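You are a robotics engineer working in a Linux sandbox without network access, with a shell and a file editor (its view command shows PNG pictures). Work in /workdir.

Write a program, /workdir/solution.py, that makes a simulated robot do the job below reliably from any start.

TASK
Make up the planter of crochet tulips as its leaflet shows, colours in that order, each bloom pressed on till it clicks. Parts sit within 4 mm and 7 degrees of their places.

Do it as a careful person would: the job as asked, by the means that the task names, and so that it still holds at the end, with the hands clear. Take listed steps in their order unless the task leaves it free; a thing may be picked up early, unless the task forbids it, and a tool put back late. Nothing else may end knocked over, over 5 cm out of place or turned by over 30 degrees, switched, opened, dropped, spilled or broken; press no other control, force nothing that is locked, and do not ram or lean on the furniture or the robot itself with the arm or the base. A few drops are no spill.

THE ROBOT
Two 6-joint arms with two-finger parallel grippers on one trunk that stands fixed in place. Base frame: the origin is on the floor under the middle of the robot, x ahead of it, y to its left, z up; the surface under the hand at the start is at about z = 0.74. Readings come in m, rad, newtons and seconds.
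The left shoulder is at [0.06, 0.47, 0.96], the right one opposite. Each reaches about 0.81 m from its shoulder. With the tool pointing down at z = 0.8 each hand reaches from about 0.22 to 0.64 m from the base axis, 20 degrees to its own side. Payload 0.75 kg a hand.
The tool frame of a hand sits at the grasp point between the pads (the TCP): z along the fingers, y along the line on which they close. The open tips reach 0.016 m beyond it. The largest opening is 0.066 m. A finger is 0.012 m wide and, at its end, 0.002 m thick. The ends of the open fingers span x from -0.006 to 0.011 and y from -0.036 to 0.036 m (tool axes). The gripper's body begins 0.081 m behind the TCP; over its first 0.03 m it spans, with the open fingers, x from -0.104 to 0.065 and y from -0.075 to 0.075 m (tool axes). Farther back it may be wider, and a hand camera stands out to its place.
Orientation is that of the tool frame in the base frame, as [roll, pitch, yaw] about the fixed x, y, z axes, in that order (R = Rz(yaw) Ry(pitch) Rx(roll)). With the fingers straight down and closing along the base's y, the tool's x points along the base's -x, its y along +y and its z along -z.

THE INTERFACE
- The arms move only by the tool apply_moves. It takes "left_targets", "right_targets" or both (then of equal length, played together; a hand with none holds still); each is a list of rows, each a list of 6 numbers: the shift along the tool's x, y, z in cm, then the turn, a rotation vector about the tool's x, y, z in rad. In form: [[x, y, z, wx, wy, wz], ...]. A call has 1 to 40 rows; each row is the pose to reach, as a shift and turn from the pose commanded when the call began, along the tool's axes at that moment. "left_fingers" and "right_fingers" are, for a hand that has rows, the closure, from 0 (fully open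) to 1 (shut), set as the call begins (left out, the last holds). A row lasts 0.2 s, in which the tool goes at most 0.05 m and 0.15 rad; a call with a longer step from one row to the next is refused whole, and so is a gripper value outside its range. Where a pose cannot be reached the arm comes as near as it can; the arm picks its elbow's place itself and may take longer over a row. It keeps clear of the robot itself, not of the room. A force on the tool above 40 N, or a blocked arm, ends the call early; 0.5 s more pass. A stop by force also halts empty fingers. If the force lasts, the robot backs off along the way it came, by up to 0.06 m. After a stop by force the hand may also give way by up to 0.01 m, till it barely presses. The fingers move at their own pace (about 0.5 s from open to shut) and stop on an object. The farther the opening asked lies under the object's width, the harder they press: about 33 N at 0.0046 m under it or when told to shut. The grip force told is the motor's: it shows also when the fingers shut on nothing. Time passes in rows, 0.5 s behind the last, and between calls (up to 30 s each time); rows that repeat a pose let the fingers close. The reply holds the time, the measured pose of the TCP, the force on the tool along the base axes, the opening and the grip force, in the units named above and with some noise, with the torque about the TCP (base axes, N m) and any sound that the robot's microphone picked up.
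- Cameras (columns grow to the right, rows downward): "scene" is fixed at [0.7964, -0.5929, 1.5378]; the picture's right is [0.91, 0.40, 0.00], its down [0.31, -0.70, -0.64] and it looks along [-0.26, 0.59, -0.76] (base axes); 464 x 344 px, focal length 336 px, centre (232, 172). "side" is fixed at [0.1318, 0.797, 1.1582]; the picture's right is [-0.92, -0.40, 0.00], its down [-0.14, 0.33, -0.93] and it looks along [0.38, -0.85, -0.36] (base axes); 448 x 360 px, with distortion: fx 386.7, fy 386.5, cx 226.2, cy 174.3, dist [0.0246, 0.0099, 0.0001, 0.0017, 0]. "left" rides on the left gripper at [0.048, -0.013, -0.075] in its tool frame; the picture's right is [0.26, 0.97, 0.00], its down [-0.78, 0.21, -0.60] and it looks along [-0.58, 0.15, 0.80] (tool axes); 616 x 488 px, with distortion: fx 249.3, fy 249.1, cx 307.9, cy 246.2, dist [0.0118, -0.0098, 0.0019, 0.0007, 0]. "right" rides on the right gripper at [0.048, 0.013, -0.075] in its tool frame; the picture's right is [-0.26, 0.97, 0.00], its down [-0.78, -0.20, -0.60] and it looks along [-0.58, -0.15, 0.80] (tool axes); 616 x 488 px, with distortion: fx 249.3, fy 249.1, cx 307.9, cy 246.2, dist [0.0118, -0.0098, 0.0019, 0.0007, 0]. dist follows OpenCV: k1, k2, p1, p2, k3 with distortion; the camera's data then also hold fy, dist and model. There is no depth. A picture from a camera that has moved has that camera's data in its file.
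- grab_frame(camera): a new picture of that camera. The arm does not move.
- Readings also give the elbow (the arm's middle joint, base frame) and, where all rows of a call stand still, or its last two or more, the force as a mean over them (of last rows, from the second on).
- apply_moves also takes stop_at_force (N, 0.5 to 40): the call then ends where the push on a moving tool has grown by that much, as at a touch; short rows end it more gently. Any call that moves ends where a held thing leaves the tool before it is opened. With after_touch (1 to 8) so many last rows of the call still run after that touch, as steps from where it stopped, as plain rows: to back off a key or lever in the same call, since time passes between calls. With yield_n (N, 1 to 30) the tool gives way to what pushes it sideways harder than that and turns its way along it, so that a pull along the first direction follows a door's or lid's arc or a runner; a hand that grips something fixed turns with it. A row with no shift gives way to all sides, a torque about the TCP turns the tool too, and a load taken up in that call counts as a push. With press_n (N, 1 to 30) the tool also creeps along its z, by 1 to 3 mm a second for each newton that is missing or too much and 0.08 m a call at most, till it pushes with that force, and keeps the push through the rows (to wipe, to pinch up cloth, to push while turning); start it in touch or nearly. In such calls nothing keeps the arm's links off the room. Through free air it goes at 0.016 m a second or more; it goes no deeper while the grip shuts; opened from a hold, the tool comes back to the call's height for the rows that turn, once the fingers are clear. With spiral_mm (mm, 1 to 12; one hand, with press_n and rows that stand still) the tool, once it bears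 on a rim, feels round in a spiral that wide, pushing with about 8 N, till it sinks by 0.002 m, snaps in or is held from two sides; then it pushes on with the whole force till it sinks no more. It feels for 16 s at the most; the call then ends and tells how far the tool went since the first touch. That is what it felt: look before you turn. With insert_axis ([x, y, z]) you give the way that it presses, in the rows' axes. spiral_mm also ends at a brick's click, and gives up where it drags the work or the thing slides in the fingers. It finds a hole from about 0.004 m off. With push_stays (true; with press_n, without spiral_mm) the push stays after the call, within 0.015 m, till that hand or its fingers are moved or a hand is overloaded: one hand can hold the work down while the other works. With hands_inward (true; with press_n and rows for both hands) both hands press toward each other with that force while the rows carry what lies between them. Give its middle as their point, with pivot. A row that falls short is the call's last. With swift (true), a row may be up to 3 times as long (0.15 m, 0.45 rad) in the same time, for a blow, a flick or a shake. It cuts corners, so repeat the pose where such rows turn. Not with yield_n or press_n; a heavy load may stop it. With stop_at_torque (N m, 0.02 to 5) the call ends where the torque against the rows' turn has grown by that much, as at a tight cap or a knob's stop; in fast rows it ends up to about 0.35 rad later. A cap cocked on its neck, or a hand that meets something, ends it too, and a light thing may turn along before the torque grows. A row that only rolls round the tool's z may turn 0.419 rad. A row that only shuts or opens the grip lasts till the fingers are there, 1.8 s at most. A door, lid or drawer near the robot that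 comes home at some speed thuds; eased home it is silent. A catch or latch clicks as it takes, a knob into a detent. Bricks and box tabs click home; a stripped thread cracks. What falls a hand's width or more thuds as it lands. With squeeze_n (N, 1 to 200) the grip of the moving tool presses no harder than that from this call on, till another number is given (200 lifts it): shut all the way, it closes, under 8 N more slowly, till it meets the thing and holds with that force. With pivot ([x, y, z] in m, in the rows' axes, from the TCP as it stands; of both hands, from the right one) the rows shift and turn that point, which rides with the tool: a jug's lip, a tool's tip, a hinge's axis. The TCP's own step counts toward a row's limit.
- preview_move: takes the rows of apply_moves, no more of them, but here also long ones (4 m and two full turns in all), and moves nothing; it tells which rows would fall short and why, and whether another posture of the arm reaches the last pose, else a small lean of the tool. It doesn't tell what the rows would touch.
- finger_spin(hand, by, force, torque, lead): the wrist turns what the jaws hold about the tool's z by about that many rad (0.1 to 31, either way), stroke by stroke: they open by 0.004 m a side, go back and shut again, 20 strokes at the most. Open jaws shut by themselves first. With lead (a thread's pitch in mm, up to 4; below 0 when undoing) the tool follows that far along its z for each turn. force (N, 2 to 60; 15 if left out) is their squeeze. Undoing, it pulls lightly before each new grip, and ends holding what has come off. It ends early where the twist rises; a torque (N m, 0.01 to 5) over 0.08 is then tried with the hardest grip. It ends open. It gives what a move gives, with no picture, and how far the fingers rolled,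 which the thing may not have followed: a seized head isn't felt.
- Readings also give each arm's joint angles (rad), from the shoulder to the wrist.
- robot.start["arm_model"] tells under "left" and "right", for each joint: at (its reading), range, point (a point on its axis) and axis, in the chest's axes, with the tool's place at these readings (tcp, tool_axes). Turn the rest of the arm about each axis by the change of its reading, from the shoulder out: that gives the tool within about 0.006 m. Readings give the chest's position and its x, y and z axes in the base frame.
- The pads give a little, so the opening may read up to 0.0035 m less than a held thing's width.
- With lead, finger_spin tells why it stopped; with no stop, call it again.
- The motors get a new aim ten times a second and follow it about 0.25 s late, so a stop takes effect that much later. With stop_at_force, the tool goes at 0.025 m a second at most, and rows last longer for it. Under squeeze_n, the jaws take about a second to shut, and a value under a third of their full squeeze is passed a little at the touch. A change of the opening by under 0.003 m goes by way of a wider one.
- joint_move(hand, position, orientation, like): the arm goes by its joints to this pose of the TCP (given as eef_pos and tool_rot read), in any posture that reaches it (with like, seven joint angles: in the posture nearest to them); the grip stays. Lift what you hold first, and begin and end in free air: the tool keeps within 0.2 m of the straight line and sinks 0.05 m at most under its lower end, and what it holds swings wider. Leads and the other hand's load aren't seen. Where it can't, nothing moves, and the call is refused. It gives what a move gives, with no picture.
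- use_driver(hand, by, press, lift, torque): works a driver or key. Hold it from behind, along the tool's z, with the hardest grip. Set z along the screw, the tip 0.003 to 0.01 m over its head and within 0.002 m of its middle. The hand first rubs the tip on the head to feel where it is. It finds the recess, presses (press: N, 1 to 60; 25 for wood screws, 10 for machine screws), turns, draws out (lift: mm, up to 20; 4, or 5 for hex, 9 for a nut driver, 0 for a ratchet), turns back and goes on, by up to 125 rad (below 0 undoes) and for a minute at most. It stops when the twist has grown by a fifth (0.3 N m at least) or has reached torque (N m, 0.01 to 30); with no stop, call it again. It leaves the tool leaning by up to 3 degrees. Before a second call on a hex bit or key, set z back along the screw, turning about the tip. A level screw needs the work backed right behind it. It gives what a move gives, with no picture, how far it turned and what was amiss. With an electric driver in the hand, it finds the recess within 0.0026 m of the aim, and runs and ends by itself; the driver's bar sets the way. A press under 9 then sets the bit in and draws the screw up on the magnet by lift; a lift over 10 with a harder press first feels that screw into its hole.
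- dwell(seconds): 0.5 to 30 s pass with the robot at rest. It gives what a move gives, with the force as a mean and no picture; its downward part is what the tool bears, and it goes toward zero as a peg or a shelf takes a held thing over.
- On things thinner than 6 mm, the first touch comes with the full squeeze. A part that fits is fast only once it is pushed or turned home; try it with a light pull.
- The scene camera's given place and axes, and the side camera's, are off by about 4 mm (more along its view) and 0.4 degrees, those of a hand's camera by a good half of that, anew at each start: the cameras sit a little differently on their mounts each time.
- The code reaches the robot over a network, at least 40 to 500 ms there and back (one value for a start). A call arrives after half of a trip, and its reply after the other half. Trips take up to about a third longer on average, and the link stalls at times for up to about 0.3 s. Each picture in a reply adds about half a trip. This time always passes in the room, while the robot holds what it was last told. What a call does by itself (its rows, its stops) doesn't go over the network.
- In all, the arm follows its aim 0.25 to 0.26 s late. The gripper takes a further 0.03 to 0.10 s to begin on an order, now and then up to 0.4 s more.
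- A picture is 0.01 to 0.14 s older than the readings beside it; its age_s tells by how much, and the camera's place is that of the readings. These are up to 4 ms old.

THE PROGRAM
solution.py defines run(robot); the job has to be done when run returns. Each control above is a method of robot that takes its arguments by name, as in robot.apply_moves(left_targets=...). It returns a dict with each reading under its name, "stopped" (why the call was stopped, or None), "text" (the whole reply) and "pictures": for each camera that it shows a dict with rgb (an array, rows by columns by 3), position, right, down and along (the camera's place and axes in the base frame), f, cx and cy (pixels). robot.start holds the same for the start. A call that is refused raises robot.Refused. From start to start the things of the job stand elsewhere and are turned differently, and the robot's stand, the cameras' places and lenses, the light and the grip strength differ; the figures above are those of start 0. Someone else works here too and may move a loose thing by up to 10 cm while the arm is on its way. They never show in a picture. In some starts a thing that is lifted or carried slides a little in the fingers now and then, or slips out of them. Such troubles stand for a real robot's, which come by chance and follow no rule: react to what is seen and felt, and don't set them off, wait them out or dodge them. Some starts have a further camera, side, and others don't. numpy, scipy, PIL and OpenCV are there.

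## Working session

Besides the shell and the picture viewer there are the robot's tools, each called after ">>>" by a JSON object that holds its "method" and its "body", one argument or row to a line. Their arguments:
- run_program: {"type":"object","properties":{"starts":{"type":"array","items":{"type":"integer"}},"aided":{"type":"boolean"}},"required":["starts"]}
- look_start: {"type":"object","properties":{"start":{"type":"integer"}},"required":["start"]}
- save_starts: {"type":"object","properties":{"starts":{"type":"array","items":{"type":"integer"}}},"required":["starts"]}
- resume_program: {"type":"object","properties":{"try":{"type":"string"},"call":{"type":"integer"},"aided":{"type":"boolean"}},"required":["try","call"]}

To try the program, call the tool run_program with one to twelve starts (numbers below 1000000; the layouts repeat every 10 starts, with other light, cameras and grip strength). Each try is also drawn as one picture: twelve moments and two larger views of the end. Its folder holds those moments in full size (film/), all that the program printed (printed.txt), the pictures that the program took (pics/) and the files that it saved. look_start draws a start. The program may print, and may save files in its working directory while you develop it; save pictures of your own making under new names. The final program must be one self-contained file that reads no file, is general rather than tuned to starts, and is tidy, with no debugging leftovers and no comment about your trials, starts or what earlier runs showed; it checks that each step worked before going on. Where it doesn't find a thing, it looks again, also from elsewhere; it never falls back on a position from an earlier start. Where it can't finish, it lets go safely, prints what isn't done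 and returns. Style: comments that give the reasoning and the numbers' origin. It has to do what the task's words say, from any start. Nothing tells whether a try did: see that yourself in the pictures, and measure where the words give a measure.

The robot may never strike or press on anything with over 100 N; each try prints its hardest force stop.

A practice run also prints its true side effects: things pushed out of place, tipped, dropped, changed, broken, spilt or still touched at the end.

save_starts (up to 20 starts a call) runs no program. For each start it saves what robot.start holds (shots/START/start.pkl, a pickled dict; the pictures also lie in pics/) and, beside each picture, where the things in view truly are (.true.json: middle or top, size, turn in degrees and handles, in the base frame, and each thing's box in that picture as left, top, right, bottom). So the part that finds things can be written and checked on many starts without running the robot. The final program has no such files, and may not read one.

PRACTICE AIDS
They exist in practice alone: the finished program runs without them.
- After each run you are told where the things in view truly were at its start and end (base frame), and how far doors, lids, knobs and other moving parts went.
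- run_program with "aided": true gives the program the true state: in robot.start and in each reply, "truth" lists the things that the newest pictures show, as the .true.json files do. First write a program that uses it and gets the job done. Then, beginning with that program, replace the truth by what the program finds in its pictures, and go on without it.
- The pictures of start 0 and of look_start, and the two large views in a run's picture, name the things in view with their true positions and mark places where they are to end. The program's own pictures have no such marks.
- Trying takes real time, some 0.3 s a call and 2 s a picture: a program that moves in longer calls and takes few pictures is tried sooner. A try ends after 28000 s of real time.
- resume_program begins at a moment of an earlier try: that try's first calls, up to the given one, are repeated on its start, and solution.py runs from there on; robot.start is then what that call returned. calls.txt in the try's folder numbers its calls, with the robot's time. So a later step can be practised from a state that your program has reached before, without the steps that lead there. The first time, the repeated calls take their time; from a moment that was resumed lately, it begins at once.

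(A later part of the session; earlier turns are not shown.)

```bash
cd /workdir && wc -l src/*.py
```

```text
   286 src/10_kinematics.py
    45 src/15_colours.py
   140 src/17_shapes.py
   225 src/20_calibration.py
   272 src/30_arm.py
   154 src/40_fitting.py
   193 src/42_kinds.py
   131 src/45_finding.py
   273 src/50_planning.py
   196 src/60_bench.py
   301 src/70_handling.py
   244 src/80_job.py
   149 src/85_run.py
  2609 total
```

```bash
cd /workdir && cat src/60_bench.py
```

```text
# ----------------------------------------------------------------------------
# The bench: what is where, and looking and moving about on it
# ----------------------------------------------------------------------------

# Places of the left camera (x, y, z) and the spots on the table that it looks at
# (x, y); the right one mirrors them. They cover all that the arm can reach from
# several sides, and turn each joint enough to calibrate it.
SURVEY = np.array([(.25, .45, 1.10, .40, .45), (.45, .52, 1.12, .64, .47), (.42, .50, 1.05, .45, .10),
                   (.55, .40, 1.10, .50, .17), (.52, .33, 1.10, .70, .28), (.46, .16, 1.06, .76, .00),
                   (.38, .12, 1.12, .56, .02), (.28, .08, 1.10, .40, -.06), (.32, .14, 1.05, .70, .20),
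                   (.35, .22, 1.08, .50, .42), (.30, .25, 1.12, .48, .24), (.22, .30, 1.10, .30, .14),
                   (.24, .16, 1.10, .25, -.02), (.27, .42, 1.10, .26, .26), (.30, .42, 1.05, .62, .05)])

KIT = [PLANTER_KIND, PAD_KIND, RACK_KIND, *BLOOM_KINDS.values(), TOADSTOOL_KIND] + [LEAVES_KIND, STEM_KIND] * 5
SEEN_WELL = 0.4  # true parts have half of their outline or more confirmed, ghosts a quarter


class Bench:
    def __init__(self, robot):
        self.link = Link(robot)
        self.arms = list(self.link.arms.values())
        self.parts = [Part(kind) for kind in KIT]
        self.planter, self.pad, self.rack = self.parts[:3]
        self.clutter = Clutter()

    def placed(self, without=()):
        """The parts whose places are known, apart from those in a hand."""
        held = [arm.held for arm in self.arms]
        return [part for part in self.parts if not part.lost and part not in held and part not in without]

    def space(self, arm, without=(), other_postures=None, extra=()):
        """What an arm must avoid, with the other arm where it is or in the given postures."""
        other = arm.other
        postures = [other.q] if other_postures is None else other_postures
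        moving = [arm_skin(other, q, other.opening) for q in postures]
        if other.held:
            moving += [other.chain.tool(q).place(other.load) for q in postures]
        return Space(arm, np.vstack([self.clutter.skin, *extra] + [part.skin for part in self.placed(without)]),
                     np.vstack(moving))

    def go(self, arm, q, opening=None):
        """Take an arm to a posture by a free way, setting the fingers to opening where there is most room."""
        space = self.space(arm)
        if opening is not None and abs(opening - arm.opening) > 2 * MM:
            path = space.route(arm.q, q, min(arm.opening, opening))
            room = space.room(path, max(arm.opening, opening))
            roomy = np.argmax(room >= min(room.max(), TRAVEL_ROOM))
            if roomy:
                arm.follow(path[:roomy + 1])
            arm.fingers(opening)
        if np.abs(q - arm.q).max() > 0.02:
            arm.follow(space.route(arm.q, q, arm.opening, arm.load))

    def park(self, arm):
        self.go(arm, arm.parked)
        if not arm.aim_known:
            arm.regain_aim()

    def retreat(self, arm):
        """Park an arm from wherever it got stuck."""
        for away in ((0, 0), (10 * MM, 30 * MM), (40 * MM, 0), (40 * MM, 30 * MM)):
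            try:
                if any(away):
                    arm.straight(backed_off(arm.tool, away), stride=0.006, learn=False)
                return self.park(arm)
            except Trouble as trouble:
                print(f"While backing off: {trouble}.")

    def look(self, arm):
        """Take a picture, and note the loose parts that are no longer where they were."""
        view = arm.look()
        self.clutter.carve(view)
        for part in self.placed():
            if not part.fitted and length(part.pose.p - view.pose.p) < 0.45 and view.emptiness(part.skin) > 0.55:
                print(f"The {part.kind.name} has left its place.")
                part.lost = True
        return view

    def tour(self, shift=(0, 0, 0)):
        """Pictures of the whole table from above all things, with the cameras shifted so from their usual places."""
        views = []
        for arm in [arm for arm in self.arms if not arm.held]:
            mirror = np.array([1, np.sign(arm.chain.shoulder[1]), 1])
            self.park(arm.other)
            for row in SURVEY:
                pose = arm.looking((row[:3] + shift) * mirror, np.r_[row[3:], TABLE_Z + 0.02] * mirror, 14 * DEG)
                q = arm.chain.solve(pose)
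                if arm.chain.possible(q):
                    with contextlib.suppress(NoWay):
                        self.go(arm, q, FULL_OPENING)
                        views.append(arm.look())
            self.park(arm)
        return views

    def survey(self):
        """Calibrate the arms and find the kit. Returns the pictures."""
        for arm in self.arms:
            arm.follow(np.linspace(arm.q, arm.parked, 20), learn=False)
            arm.regain_aim()
        views = self.tour()
        for arm in self.arms:
            arm.learn_camera([view for view in views if view.arm is arm])
        calibrate(views, {arm.side: arm.chain for arm in self.arms})
        self.find_lost(Slices(views), standing_only=True)
        self.level(views)
        for view in views:
            self.clutter.carve(view)
        self.clutter.forget(self.placed())
        return views

    def level(self, views):
        """Calibration leaves the table a few mm off level: fit a plane through the parts' feet."""
        feet = np.array([part.pose.p - part.kind.rests[0].p for part in self.placed()])
        if len(feet) < 8:
            raise Hopeless("the kit is not on the table")
        middle = feet.mean(0)
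        slope = least_squares(lambda slope: (feet - middle) @ np.r_[slope[:2], 1] + slope[2], np.zeros(3),
                              loss="soft_l1", f_scale=1 * MM).x
        R = swing(unit(np.r_[slope[:2], 1]), UP)
        anchor = Pose(np.r_[middle[:2], TABLE_Z + slope[2]] - R @ middle, R)
        for arm in self.arms:
            arm.chain.anchor = anchor
        for thing in views + self.placed():
            thing.pose = anchor @ thing.pose
        for part in self.placed():
            guess = self.guess(part, 3)
            fit([guess], views, 3 * MM)
            part.pose = guess.pose

    def around(self, part):
        """The parts that may hide a part, and the green ones among them if it is green."""
        held = [arm.held for arm in self.arms if arm.held]
        for arm in self.arms:
            if arm.held:
                arm.held.pose = arm.tool @ arm.grip
        screens = [other for other in self.placed() + held if other is not part]
        return screens, [other for other in screens if {part.kind, other.kind} <= {STEM_KIND, LEAVES_KIND}]

    def guess(self, part, shift_mm):
        """A guess that a part is where it was last seen, resting as it did."""
        kind, pose, lean = part.kind, part.pose, 2.5
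        if part is self.pad and part.fitted:
            pose, lean = standing(*pose.p[:2], yaw_of(pose), pose.p[2]), 0.1
        elif abs(pose.R[2, 2]) > 0.99 and abs(part.skin[:, 2].min() - TABLE_Z) < 4 * MM:
            pose, lean = standing(*pose.p[:2], yaw_of(pose)) if pose.R[2, 2] > 0 else pose, 0.3
        swivel = np.clip(shift_mm * MM / length(kind.shape.corners[:, :2]).max() / DEG, 0.5, 6)
        return Guess(kind.shape, pose, spread((shift_mm, shift_mm, 1), (lean, lean, swivel)), None, *self.around(part))

    def planted_guess(self, part, rise_mm):
        """A guess that a part rides on the axis of its hole, in which a stem may lean. Leaves turn at a touch."""
        mouth = min(self.pad.pose.place(HOLES), key=lambda mouth: length(mouth[:2] - part.pose.p[:2]))
        return Guess(part.kind.shape, standing(*mouth[:2], yaw_of(part.pose), part.pose.p[2]),
                     spread((1.5, 1.5, rise_mm), (2, 2, 15 if part.kind is LEAVES_KIND else 1)),
                     Pose(mouth, np.eye(3)), *self.around(part))

    def find_lost(self, slices, standing_only=False):
        lost = [part for part in self.parts if part.lost]
        for kind in dict.fromkeys(part.kind for part in lost):
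            wanted = [part for part in lost if part.kind is kind]
            rests = kind.rests[:1] if standing_only else kind.rests
            taken = [part for part in self.placed() if not (part.fitted and self.planter.lost)]
            for part, guess in zip(wanted, slices.find(kind, len(wanted), rests, taken)):
                self.update(part, guess.pose)

    def search(self):
        """Find the parts that are lost, with the cameras at other places each time."""
        for shift in ((0, 0, 0), (-0.04, 0.04, -0.03), (0.03, -0.03, 0.03)):
            if any(part.lost for part in self.parts):
                self.find_lost(Slices(self.tour(shift)))
        lost = [part.kind.name for part in self.parts if part.lost]
        if lost:
            raise Hopeless(f"these can't be found: {', '.join(lost)}")

    def update(self, part, pose):
        """Note where a part is. All that is fitted rides with the planter and the pad."""
        if part is self.planter and part.pose or part is self.pad and part.fitted:
            shift = part.kind.like(pose, part.pose) @ part.pose.inverse()
            for rider in self.parts:
                if rider.fitted or rider is self.planter:
                    rider.pose = shift @ rider.pose
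        else:
            part.pose = part.kind.like(pose, part.pose) if part.fitted else pose
        part.lost = False

    def watch(self, arm, points, eyes, nearest, without=(), other_postures=None, steepness=30 * DEG):
        """Take an arm to the best place from which it sees these points, and look."""
        space = self.space(arm, other_postures=other_postures)
        for q in itertools.islice(lookouts(space, points, self.placed(without), eyes, nearest, steepness), 6):
            try:
                self.go(arm, q, FULL_OPENING)
            except NoWay:
                continue
            return self.look(arm)
        raise Trouble(f"the {arm.side} arm has no place to watch from")
```

```bash
cd /workdir && cat src/70_handling.py
```

```text
# ----------------------------------------------------------------------------
# Handling: taking a part, setting it down, fitting it, dragging the planter
# ----------------------------------------------------------------------------

# The task allows 4 mm and 7 degrees; the rest is left for the error of measuring.
PLACE_LIMIT, TURN_LIMIT = 3 * MM, 5 * DEG
# A tulip stands on its stem's flat tip, 3.5 mm wide, and rights itself if its bloom is
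# this near to plumb. From farther out it slowly sinks to the side of its hole, by 6 mm.
LEAN_LIMIT = 2.2 * MM


def misfit(kind, pose, seat):
    """How far a part is off its seat, as a share of what is allowed."""
    turned = length(rotvec_of(kind.like(pose, seat).R @ seat.R.T))
    return max(length(pose.p - seat.p) / PLACE_LIMIT, turned / TURN_LIMIT)


# The pad has 1.5 mm of play all round, less than the arm's scatter at its ends. So it is
# tipped: its lowest corner dips in with room to spare and is drawn into the planter's
# corner, and from there the walls guide it. Each row has that corner's place (mm inward
# along and across, and over the rim), then the pad's pitch and roll (degrees).
TIPPING = np.array([(6, 4.5, 8, 2.5, 9), (6, 4.5, -5.5, 2.5, 9), (-2.5, -2, -5.5, 2.5, 9),
                    (-2.5, -2, -6, 2.5, 0), (-2, 0, -12, 2.5, 0), (-2, 0, -14, 0, 0), (0, 0, -17, 0, 0)])
PAD_CORNERS = np.array(block((-145, 145), (-29, 29), (0,))) * MM


def tipping(corner):
    """The pad's poses over its seat as it is tipped in with this corner first."""
    end, side = np.sign(corner[:2])
    R = about(1, end * TIPPING[:, 3] * DEG) @ about(0, -side * TIPPING[:, 4] * DEG)
    return Pose(corner + TIPPING[:, :3] * [-end, -side, 1] * MM + PAD_KIND.depth * UP - apply(R, corner), R)


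class Worker(Bench):
    def measure(self, part, views, shift_mm=4):
        """Place a part more exactly. If the views don't confirm it, it is lost."""
        guess = self.guess(part, shift_mm)
        fit_widely([guess], views, 2 * shift_mm * MM)
        if guess.agreement < SEEN_WELL:
            (self.planter if part.fitted else part).lost = True
            raise Trouble(f"the {part.kind.name} is not where it was")
        if part.fitted:  # its place on the pad is known better than one picture tells
            middle = part.kind.shape.middle
            self.update(self.pad, self.pad.pose.shifted(guess.pose.place(middle) - part.pose.place(middle)))
        self.update(part, guess.pose)

    def fit_over_pad(self, guesses, views, reach):
        """Fit guesses together with the pad, which slides at a touch, so that their way to its holes is known well."""
        pad = self.guess(self.pad, 2.5)
        fit_widely(guesses + [pad], views, reach)
        if pad.agreement > SEEN_WELL:
            self.update(self.pad, pad.pose)

    def held_guess(self, arm):
        """A guess that a part sits in the fingers as it did."""
        tool, part = arm.tool, arm.held
        pose, across = tool @ arm.grip, tool.R[:, 1]
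        ahead = unit(np.cross(across, pose.R[:, 2]))
        frame = Pose(tool.place(PINCH), np.c_[ahead, across, np.cross(ahead, across)])
        return Guess(part.kind.shape, pose, spread((2.5, 1.2, 2.5), part.kind.sway), frame, *self.around(part))

    def measure_grip(self, arm, views):
        guess = self.held_guess(arm)
        fit_widely([guess], views, 5 * MM)
        if guess.agreement > SEEN_WELL:
            arm.grip = arm.tool.inverse() @ guess.pose

    def grasp(self, part, move):
        """Shut a hand on a part, after a last look at it."""
        arm, kind, hold = move.arm, part.kind, move.hold
        self.park(arm.other)
        if not arm.aim_known:
            self.park(arm)
        self.go(arm, arm.chain.solve(backed_off(move.source @ hold.tool, kind.approach)), hold.opening(WIDE))
        self.measure(part, [self.look(arm)])
        source = kind.like(part.pose, move.source)
        tool = source @ hold.tool
        try:
            arm.straight(backed_off(tool, np.multiply(kind.approach, 0.35)))
            arm.straight(tool, stride=0.005)
            if arm.settle(tool.place(PINCH), PINCH, 1 * MM) > 3 * MM:
                raise Trouble(f"something keeps the hand from the {kind.name}")
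            if height(tool, arm.opening) < 3 * MM:  # a thin part is caught below its middle only by tips that touch the table
                arm.lower(PINCH, tool.place(PINCH) - 2 * MM * UP, 1.5, 3 * MM)
            grip = arm.tool.inverse() @ source
            arm.fingers(0)
            if abs(arm.opening - hold.width) > min(3 * MM, hold.width / 2):
                raise Trouble(f"the hand missed the {kind.name}")
        except Trouble:
            arm.fingers(hold.opening(WIDE))
            arm.straight(backed_off(arm.tool, kind.approach))
            self.measure(part, [self.look(arm)])
            raise
        # The jaws draw the part to their middle.
        arm.held, arm.hold, arm.misses = part, hold, 0
        arm.grip = grip.shifted([0, -grip.place(hold.tool.place(PINCH))[1], 0])

    def take(self, part, move):
        arm = move.arm
        self.grasp(part, move)
        arm.straight(arm.tool.shifted(UP * part.kind.lift), stride=0.006)
        self.measure_grip(arm, [self.look(arm)])

    def let_go(self, arm):
        part = arm.release()
        arm.fingers(arm.opening + LOOSE)
        arm.straight(backed_off(arm.tool, WITHDRAWAL), stride=0.006)
        return part

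    def set_down(self, arm, target):
        self.go(arm, arm.chain.solve(target.shifted(UP * SETTING_RISE) @ arm.grip.inverse()))
        self.measure_grip(arm, [self.look(arm)])
        arm.straight(target.shifted(UP * 4 * MM) @ arm.grip.inverse(), stride=0.005, relax=False)
        arm.lower(arm.grip.p, target.p, 2, 3 * MM)
        part = self.let_go(arm)
        part.pose = target
        self.measure(part, [self.look(arm)])

    def drag(self, move, path):
        """Slide the planter, which is too heavy to lift, through these poses."""
        arm = move.arm
        self.grasp(self.planter, move)
        try:
            now = arm.tool
            arm.follow(arm.chain.solve(path @ path[0].inverse() @ now), stride=0.006, learn=False)
        finally:
            if arm.held:
                self.let_go(arm)
        self.measure(self.planter, [self.look(arm), self.watch(arm.other, self.planter.pose.place(
            PAD_KIND.tips + 46 * MM * UP), [], 0.25, [self.planter])], 6)

    def sight(self, arm, slot, way):
        """Measure the held part and what is to take it in the same pictures, from two sides or more.

        The other arm looks on from where it is clear of the tool poses in way.
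        """
        kind, host = slot.kind, slot.below.part
        mouth = slot.pose.place(kind.tips + UP * slot.depth)
        # Eyelets are flat and show best from above, while a stem's pin is hidden from there by the held part.
        shown, steepness = {STEM_KIND: (10, 22), PLANTER_KIND: (46, 25), PAD_KIND: (0, 42)}[host.kind]
        rises = [-shown * MM, kind.gap, kind.gap + min(0.7 * kind.shape.middle[2], 30 * MM)]
        points = np.vstack([mouth + UP * rise for rise in rises])
        nearest = 0.11 + 0.8 * length(kind.tips).max()
        eyes, views, postures = [arm.chain.camera(arm.q).p], [], arm.chain.solve(stacked(way))
        for attempt in range(3):
            views.append(self.watch(arm.other, points, eyes, nearest, [host, self.planter], postures, steepness * DEG))
            eyes.append(views[-1].pose.p)
            if not attempt:
                views.append(self.look(arm))
            held = self.held_guess(arm)
            if host.kind is STEM_KIND:
                below = self.planted_guess(host, 0.5)
                self.fit_over_pad([held, below], views, 5 * MM)
            else:
                below = replace(self.guess(host, 2.5), shape=EYELETS if host is self.pad else PLANTER)
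                fit_widely([held, below], views, 5 * MM)
            doubt = max(np.hypot(held.doubt(tip), below.doubt(host.pose.local(point)))
                        for tip, point in zip(kind.tips, mouth))
            # The pad hides the planter from its own hand's camera, so it takes a third picture.
            if min(held.agreement, below.agreement) > SEEN_WELL and doubt < 2 * kind.aim and len(views) > 1 + (kind is PAD_KIND):
                break
        if below.agreement < SEEN_WELL:
            self.planter.lost = True
            raise Trouble(f"the place for the {kind.name} is not where it was")
        if held.agreement > SEEN_WELL:
            arm.grip = arm.tool.inverse() @ held.pose
        self.update(host, below.pose)

    def fit_in(self, arm, slot, target):
        """Put the held part in its slot, turned as in target, and let go of it there."""
        kind = slot.kind

        def tool(rise):
            return kind.like(slot.pose, target) @ standing(0, 0, z=rise) @ arm.grip.inverse()

        self.go(arm, arm.chain.solve(tool(slot.hover)))
        for _ in range(3):
            self.sight(arm, slot, [tool(slot.hover), tool(kind.drop), backed_off(tool(kind.drop), WITHDRAWAL)])
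            if misfit(kind, arm.tool @ arm.grip, slot.pose.shifted(UP * slot.hover)) < 2:
                break
            arm.straight(tool(slot.hover), stride=0.004)
        seat = kind.like(slot.pose, target)
        self.link.pressing = slot if kind.clicks else None
        try:
            self.push_home(arm, slot, (self.tip_in if kind is PAD_KIND else self.drop_in)(arm, slot, seat))
        except Trouble as trouble:
            if not arm.held:
                raise
            print(f"While fitting the {kind.name}: {trouble}.")
        slot.tries += 1
        rise = (arm.tool @ arm.grip).p[2] - seat.p[2]
        # A peg that is well in is left there: pulled out, it could jam and lift what takes it.
        if not slot.clicked and rise > (kind.drop + 5 * MM if kind is PAD_KIND else max(slot.depth / 2, slot.depth - 12 * MM)):
            arm.misses += 1
            arm.straight(arm.tool.shifted(UP * (slot.hover - rise)), stride=0.005, learn=False)
            raise Trouble(f"the {kind.name} did not go in")
        self.leave(arm, slot)

    def drop_in(self, arm, slot, seat):
        """Bring the held part's tip into its opening from straight above. Returns how far aside it was aimed."""
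        kind = slot.kind
        # After two misses the measuring is likely to be biased, so the aim goes round the measured place.
        aside = turn(UP * 2.4 * slot.tries) @ [2 * kind.aim, 0, 0] * (slot.tries > 1)
        arm.come_down_to(seat.shifted(aside + UP * (slot.depth + 3 * MM)) @ arm.grip.inverse(), arm.grip.p, kind.aim)
        arm.slide(-6 * MM * UP, 2 * MM)
        return aside

    def tip_in(self, arm, slot, seat):
        """Bring the pad into the planter's mouth, by another corner at each try. It ends in the middle."""
        space, ways = self.space(arm), []
        for corner in PAD_CORNERS:
            tools = seat @ tipping(corner) @ arm.grip.inverse()
            q = arm.chain.solve(tools)
            cost = (arm.chain.strain(q) + tightness(space.room(q, arm.opening))).max() + 3 * np.ptp(q, axis=0).max()
            ways += [(cost, corner, tools)] * bool(np.isfinite(cost))
        if not ways:
            return self.drop_in(arm, slot, seat)
        _, corner, tools = sorted(ways, key=lambda way: way[0])[slot.tries % len(ways)]
        for k in range(len(TIPPING)):
            arm.straight(tools[k], stride=0.003 if k else 0.008, relax=False, learn=not k)
            if k < 2:  # nothing is touched yet
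                arm.settle(tools[k].place(arm.grip.place(corner)), arm.grip.place(corner), 1 * MM, tries=3)
        return 0.0

    def push_home(self, arm, slot, aside=0.0):
        """Push the held part down till it clicks, if it is a bloom, or else goes no deeper."""
        kind = slot.kind
        for _ in range(3):  # a part may slide up in the fingers, and then has to go deeper
            if not slot.clicked:
                arm.lower(arm.grip.p, slot.pose.p + aside + UP * kind.drop, kind.force, max(slot.depth / 8, 3 * MM),
                          lambda: slot.clicked)
            if slot.clicked:
                return self.set_plumb(arm, slot)
            expected = arm.tool @ arm.grip
            self.measure_grip(arm, [self.look(arm), self.look(arm.other)])
            if (arm.tool @ arm.grip).p[2] - expected.p[2] < 1.5 * MM:
                return

    def set_plumb(self, arm, slot):
        """Bring a bloom straight over its hole."""
        pose, middle = arm.tool @ arm.grip, slot.kind.shape.middle
        goal = slot.kind.like(Pose(np.r_[slot.plumb.p[:2], pose.p[2]], slot.plumb.R), pose)
        if length(goal.p - pose.p) > 2 * MM:
            arm.straight(goal @ arm.grip.inverse(), stride=0.003, learn=False)
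        arm.settle(goal.place(middle), arm.grip.place(middle), 0.7 * MM, tries=4)

    def leave(self, arm, slot):
        """Let go of a part in its slot, and see that it stays as it should."""
        part = self.let_go(arm)
        part.pose = leftward(part.pose) if part is self.pad else part.kind.like(part.pose, slot.pose)
        part.pose = part.pose.shifted(-UP * part.kind.drop)
        slot.part, part.fitted = part, True
        views = [self.look(arm), self.look(arm.other)]
        doubt = self.check(slot, views)
        while doubt > (LEAN_LIMIT / 2 if part.kind.clicks else 2 * PLACE_LIMIT) and len(views) < 4:
            views.append(self.watch(arm.other, part.skin[::20], [view.pose.p for view in views], 0.15, [part]))
            doubt = self.check(slot, views)
        if np.isinf(doubt) and not slot.clicked:
            slot.part, part.fitted, part.lost = None, False, True
            raise Trouble(f"the {part.kind.name} has not stayed in its place")
        self.park(arm.other)
        if part is self.pad and not slot.done:  # it is best put in anew
            slot.part, part.fitted = None, False
            raise Trouble("the pad does not lie flat")

    def check(self, slot, views):
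        """Measure the part in a slot and note whether it sits well. Returns the measure's error, inf if it wasn't seen."""
        part, middle = slot.part, slot.kind.shape.middle
        if part is self.pad:  # it may have stuck on its way down
            guess = replace(self.guess(part, 3), spread=spread((3, 3, 6), (2.5, 2.5, 1.2)))
            fit_widely([guess], views, 6 * MM)
        else:
            guess = self.planted_guess(part, 3)
            self.fit_over_pad([guess], views, 6 * MM)
        if guess.agreement < SEEN_WELL:
            return np.inf
        part.pose = part.kind.like(guess.pose, part.pose)
        seat = Pose(np.r_[part.pose.p[:2], slot.plumb.p[2]], slot.plumb.R)  # what takes it holds it sideways
        slot.done = misfit(part.kind, part.pose, seat) < 1
        if slot.done and part.kind is STEM_KIND:  # the hole's floor tells its height better than its small top does
            part.pose = part.pose.shifted(seat.p - part.pose.p)
        if part.kind.clicks:
            slot.done &= slot.clicked and length((part.pose.place(middle) - slot.plumb.p)[:2]) < LEAN_LIMIT
        return guess.doubt(middle)

    def adjust(self, slot, move):
        """Take hold of a part that is in its slot, but askew or too high, and put it right."""
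        arm, kind = move.arm, slot.kind
        self.link.pressing = slot if kind.clicks else None
        self.grasp(slot.part, move)
        try:
            if not slot.clicked:  # lifted a little, it turns without dragging the pad along
                pose = arm.tool @ arm.grip
                goal = Pose(pose.p + 2 * MM * UP, kind.like(slot.pose, pose).R)
                arm.straight(goal @ arm.grip.inverse(), stride=0.003, relax=False)
            self.push_home(arm, slot)
        finally:
            if arm.held:
                self.leave(arm, slot)
```

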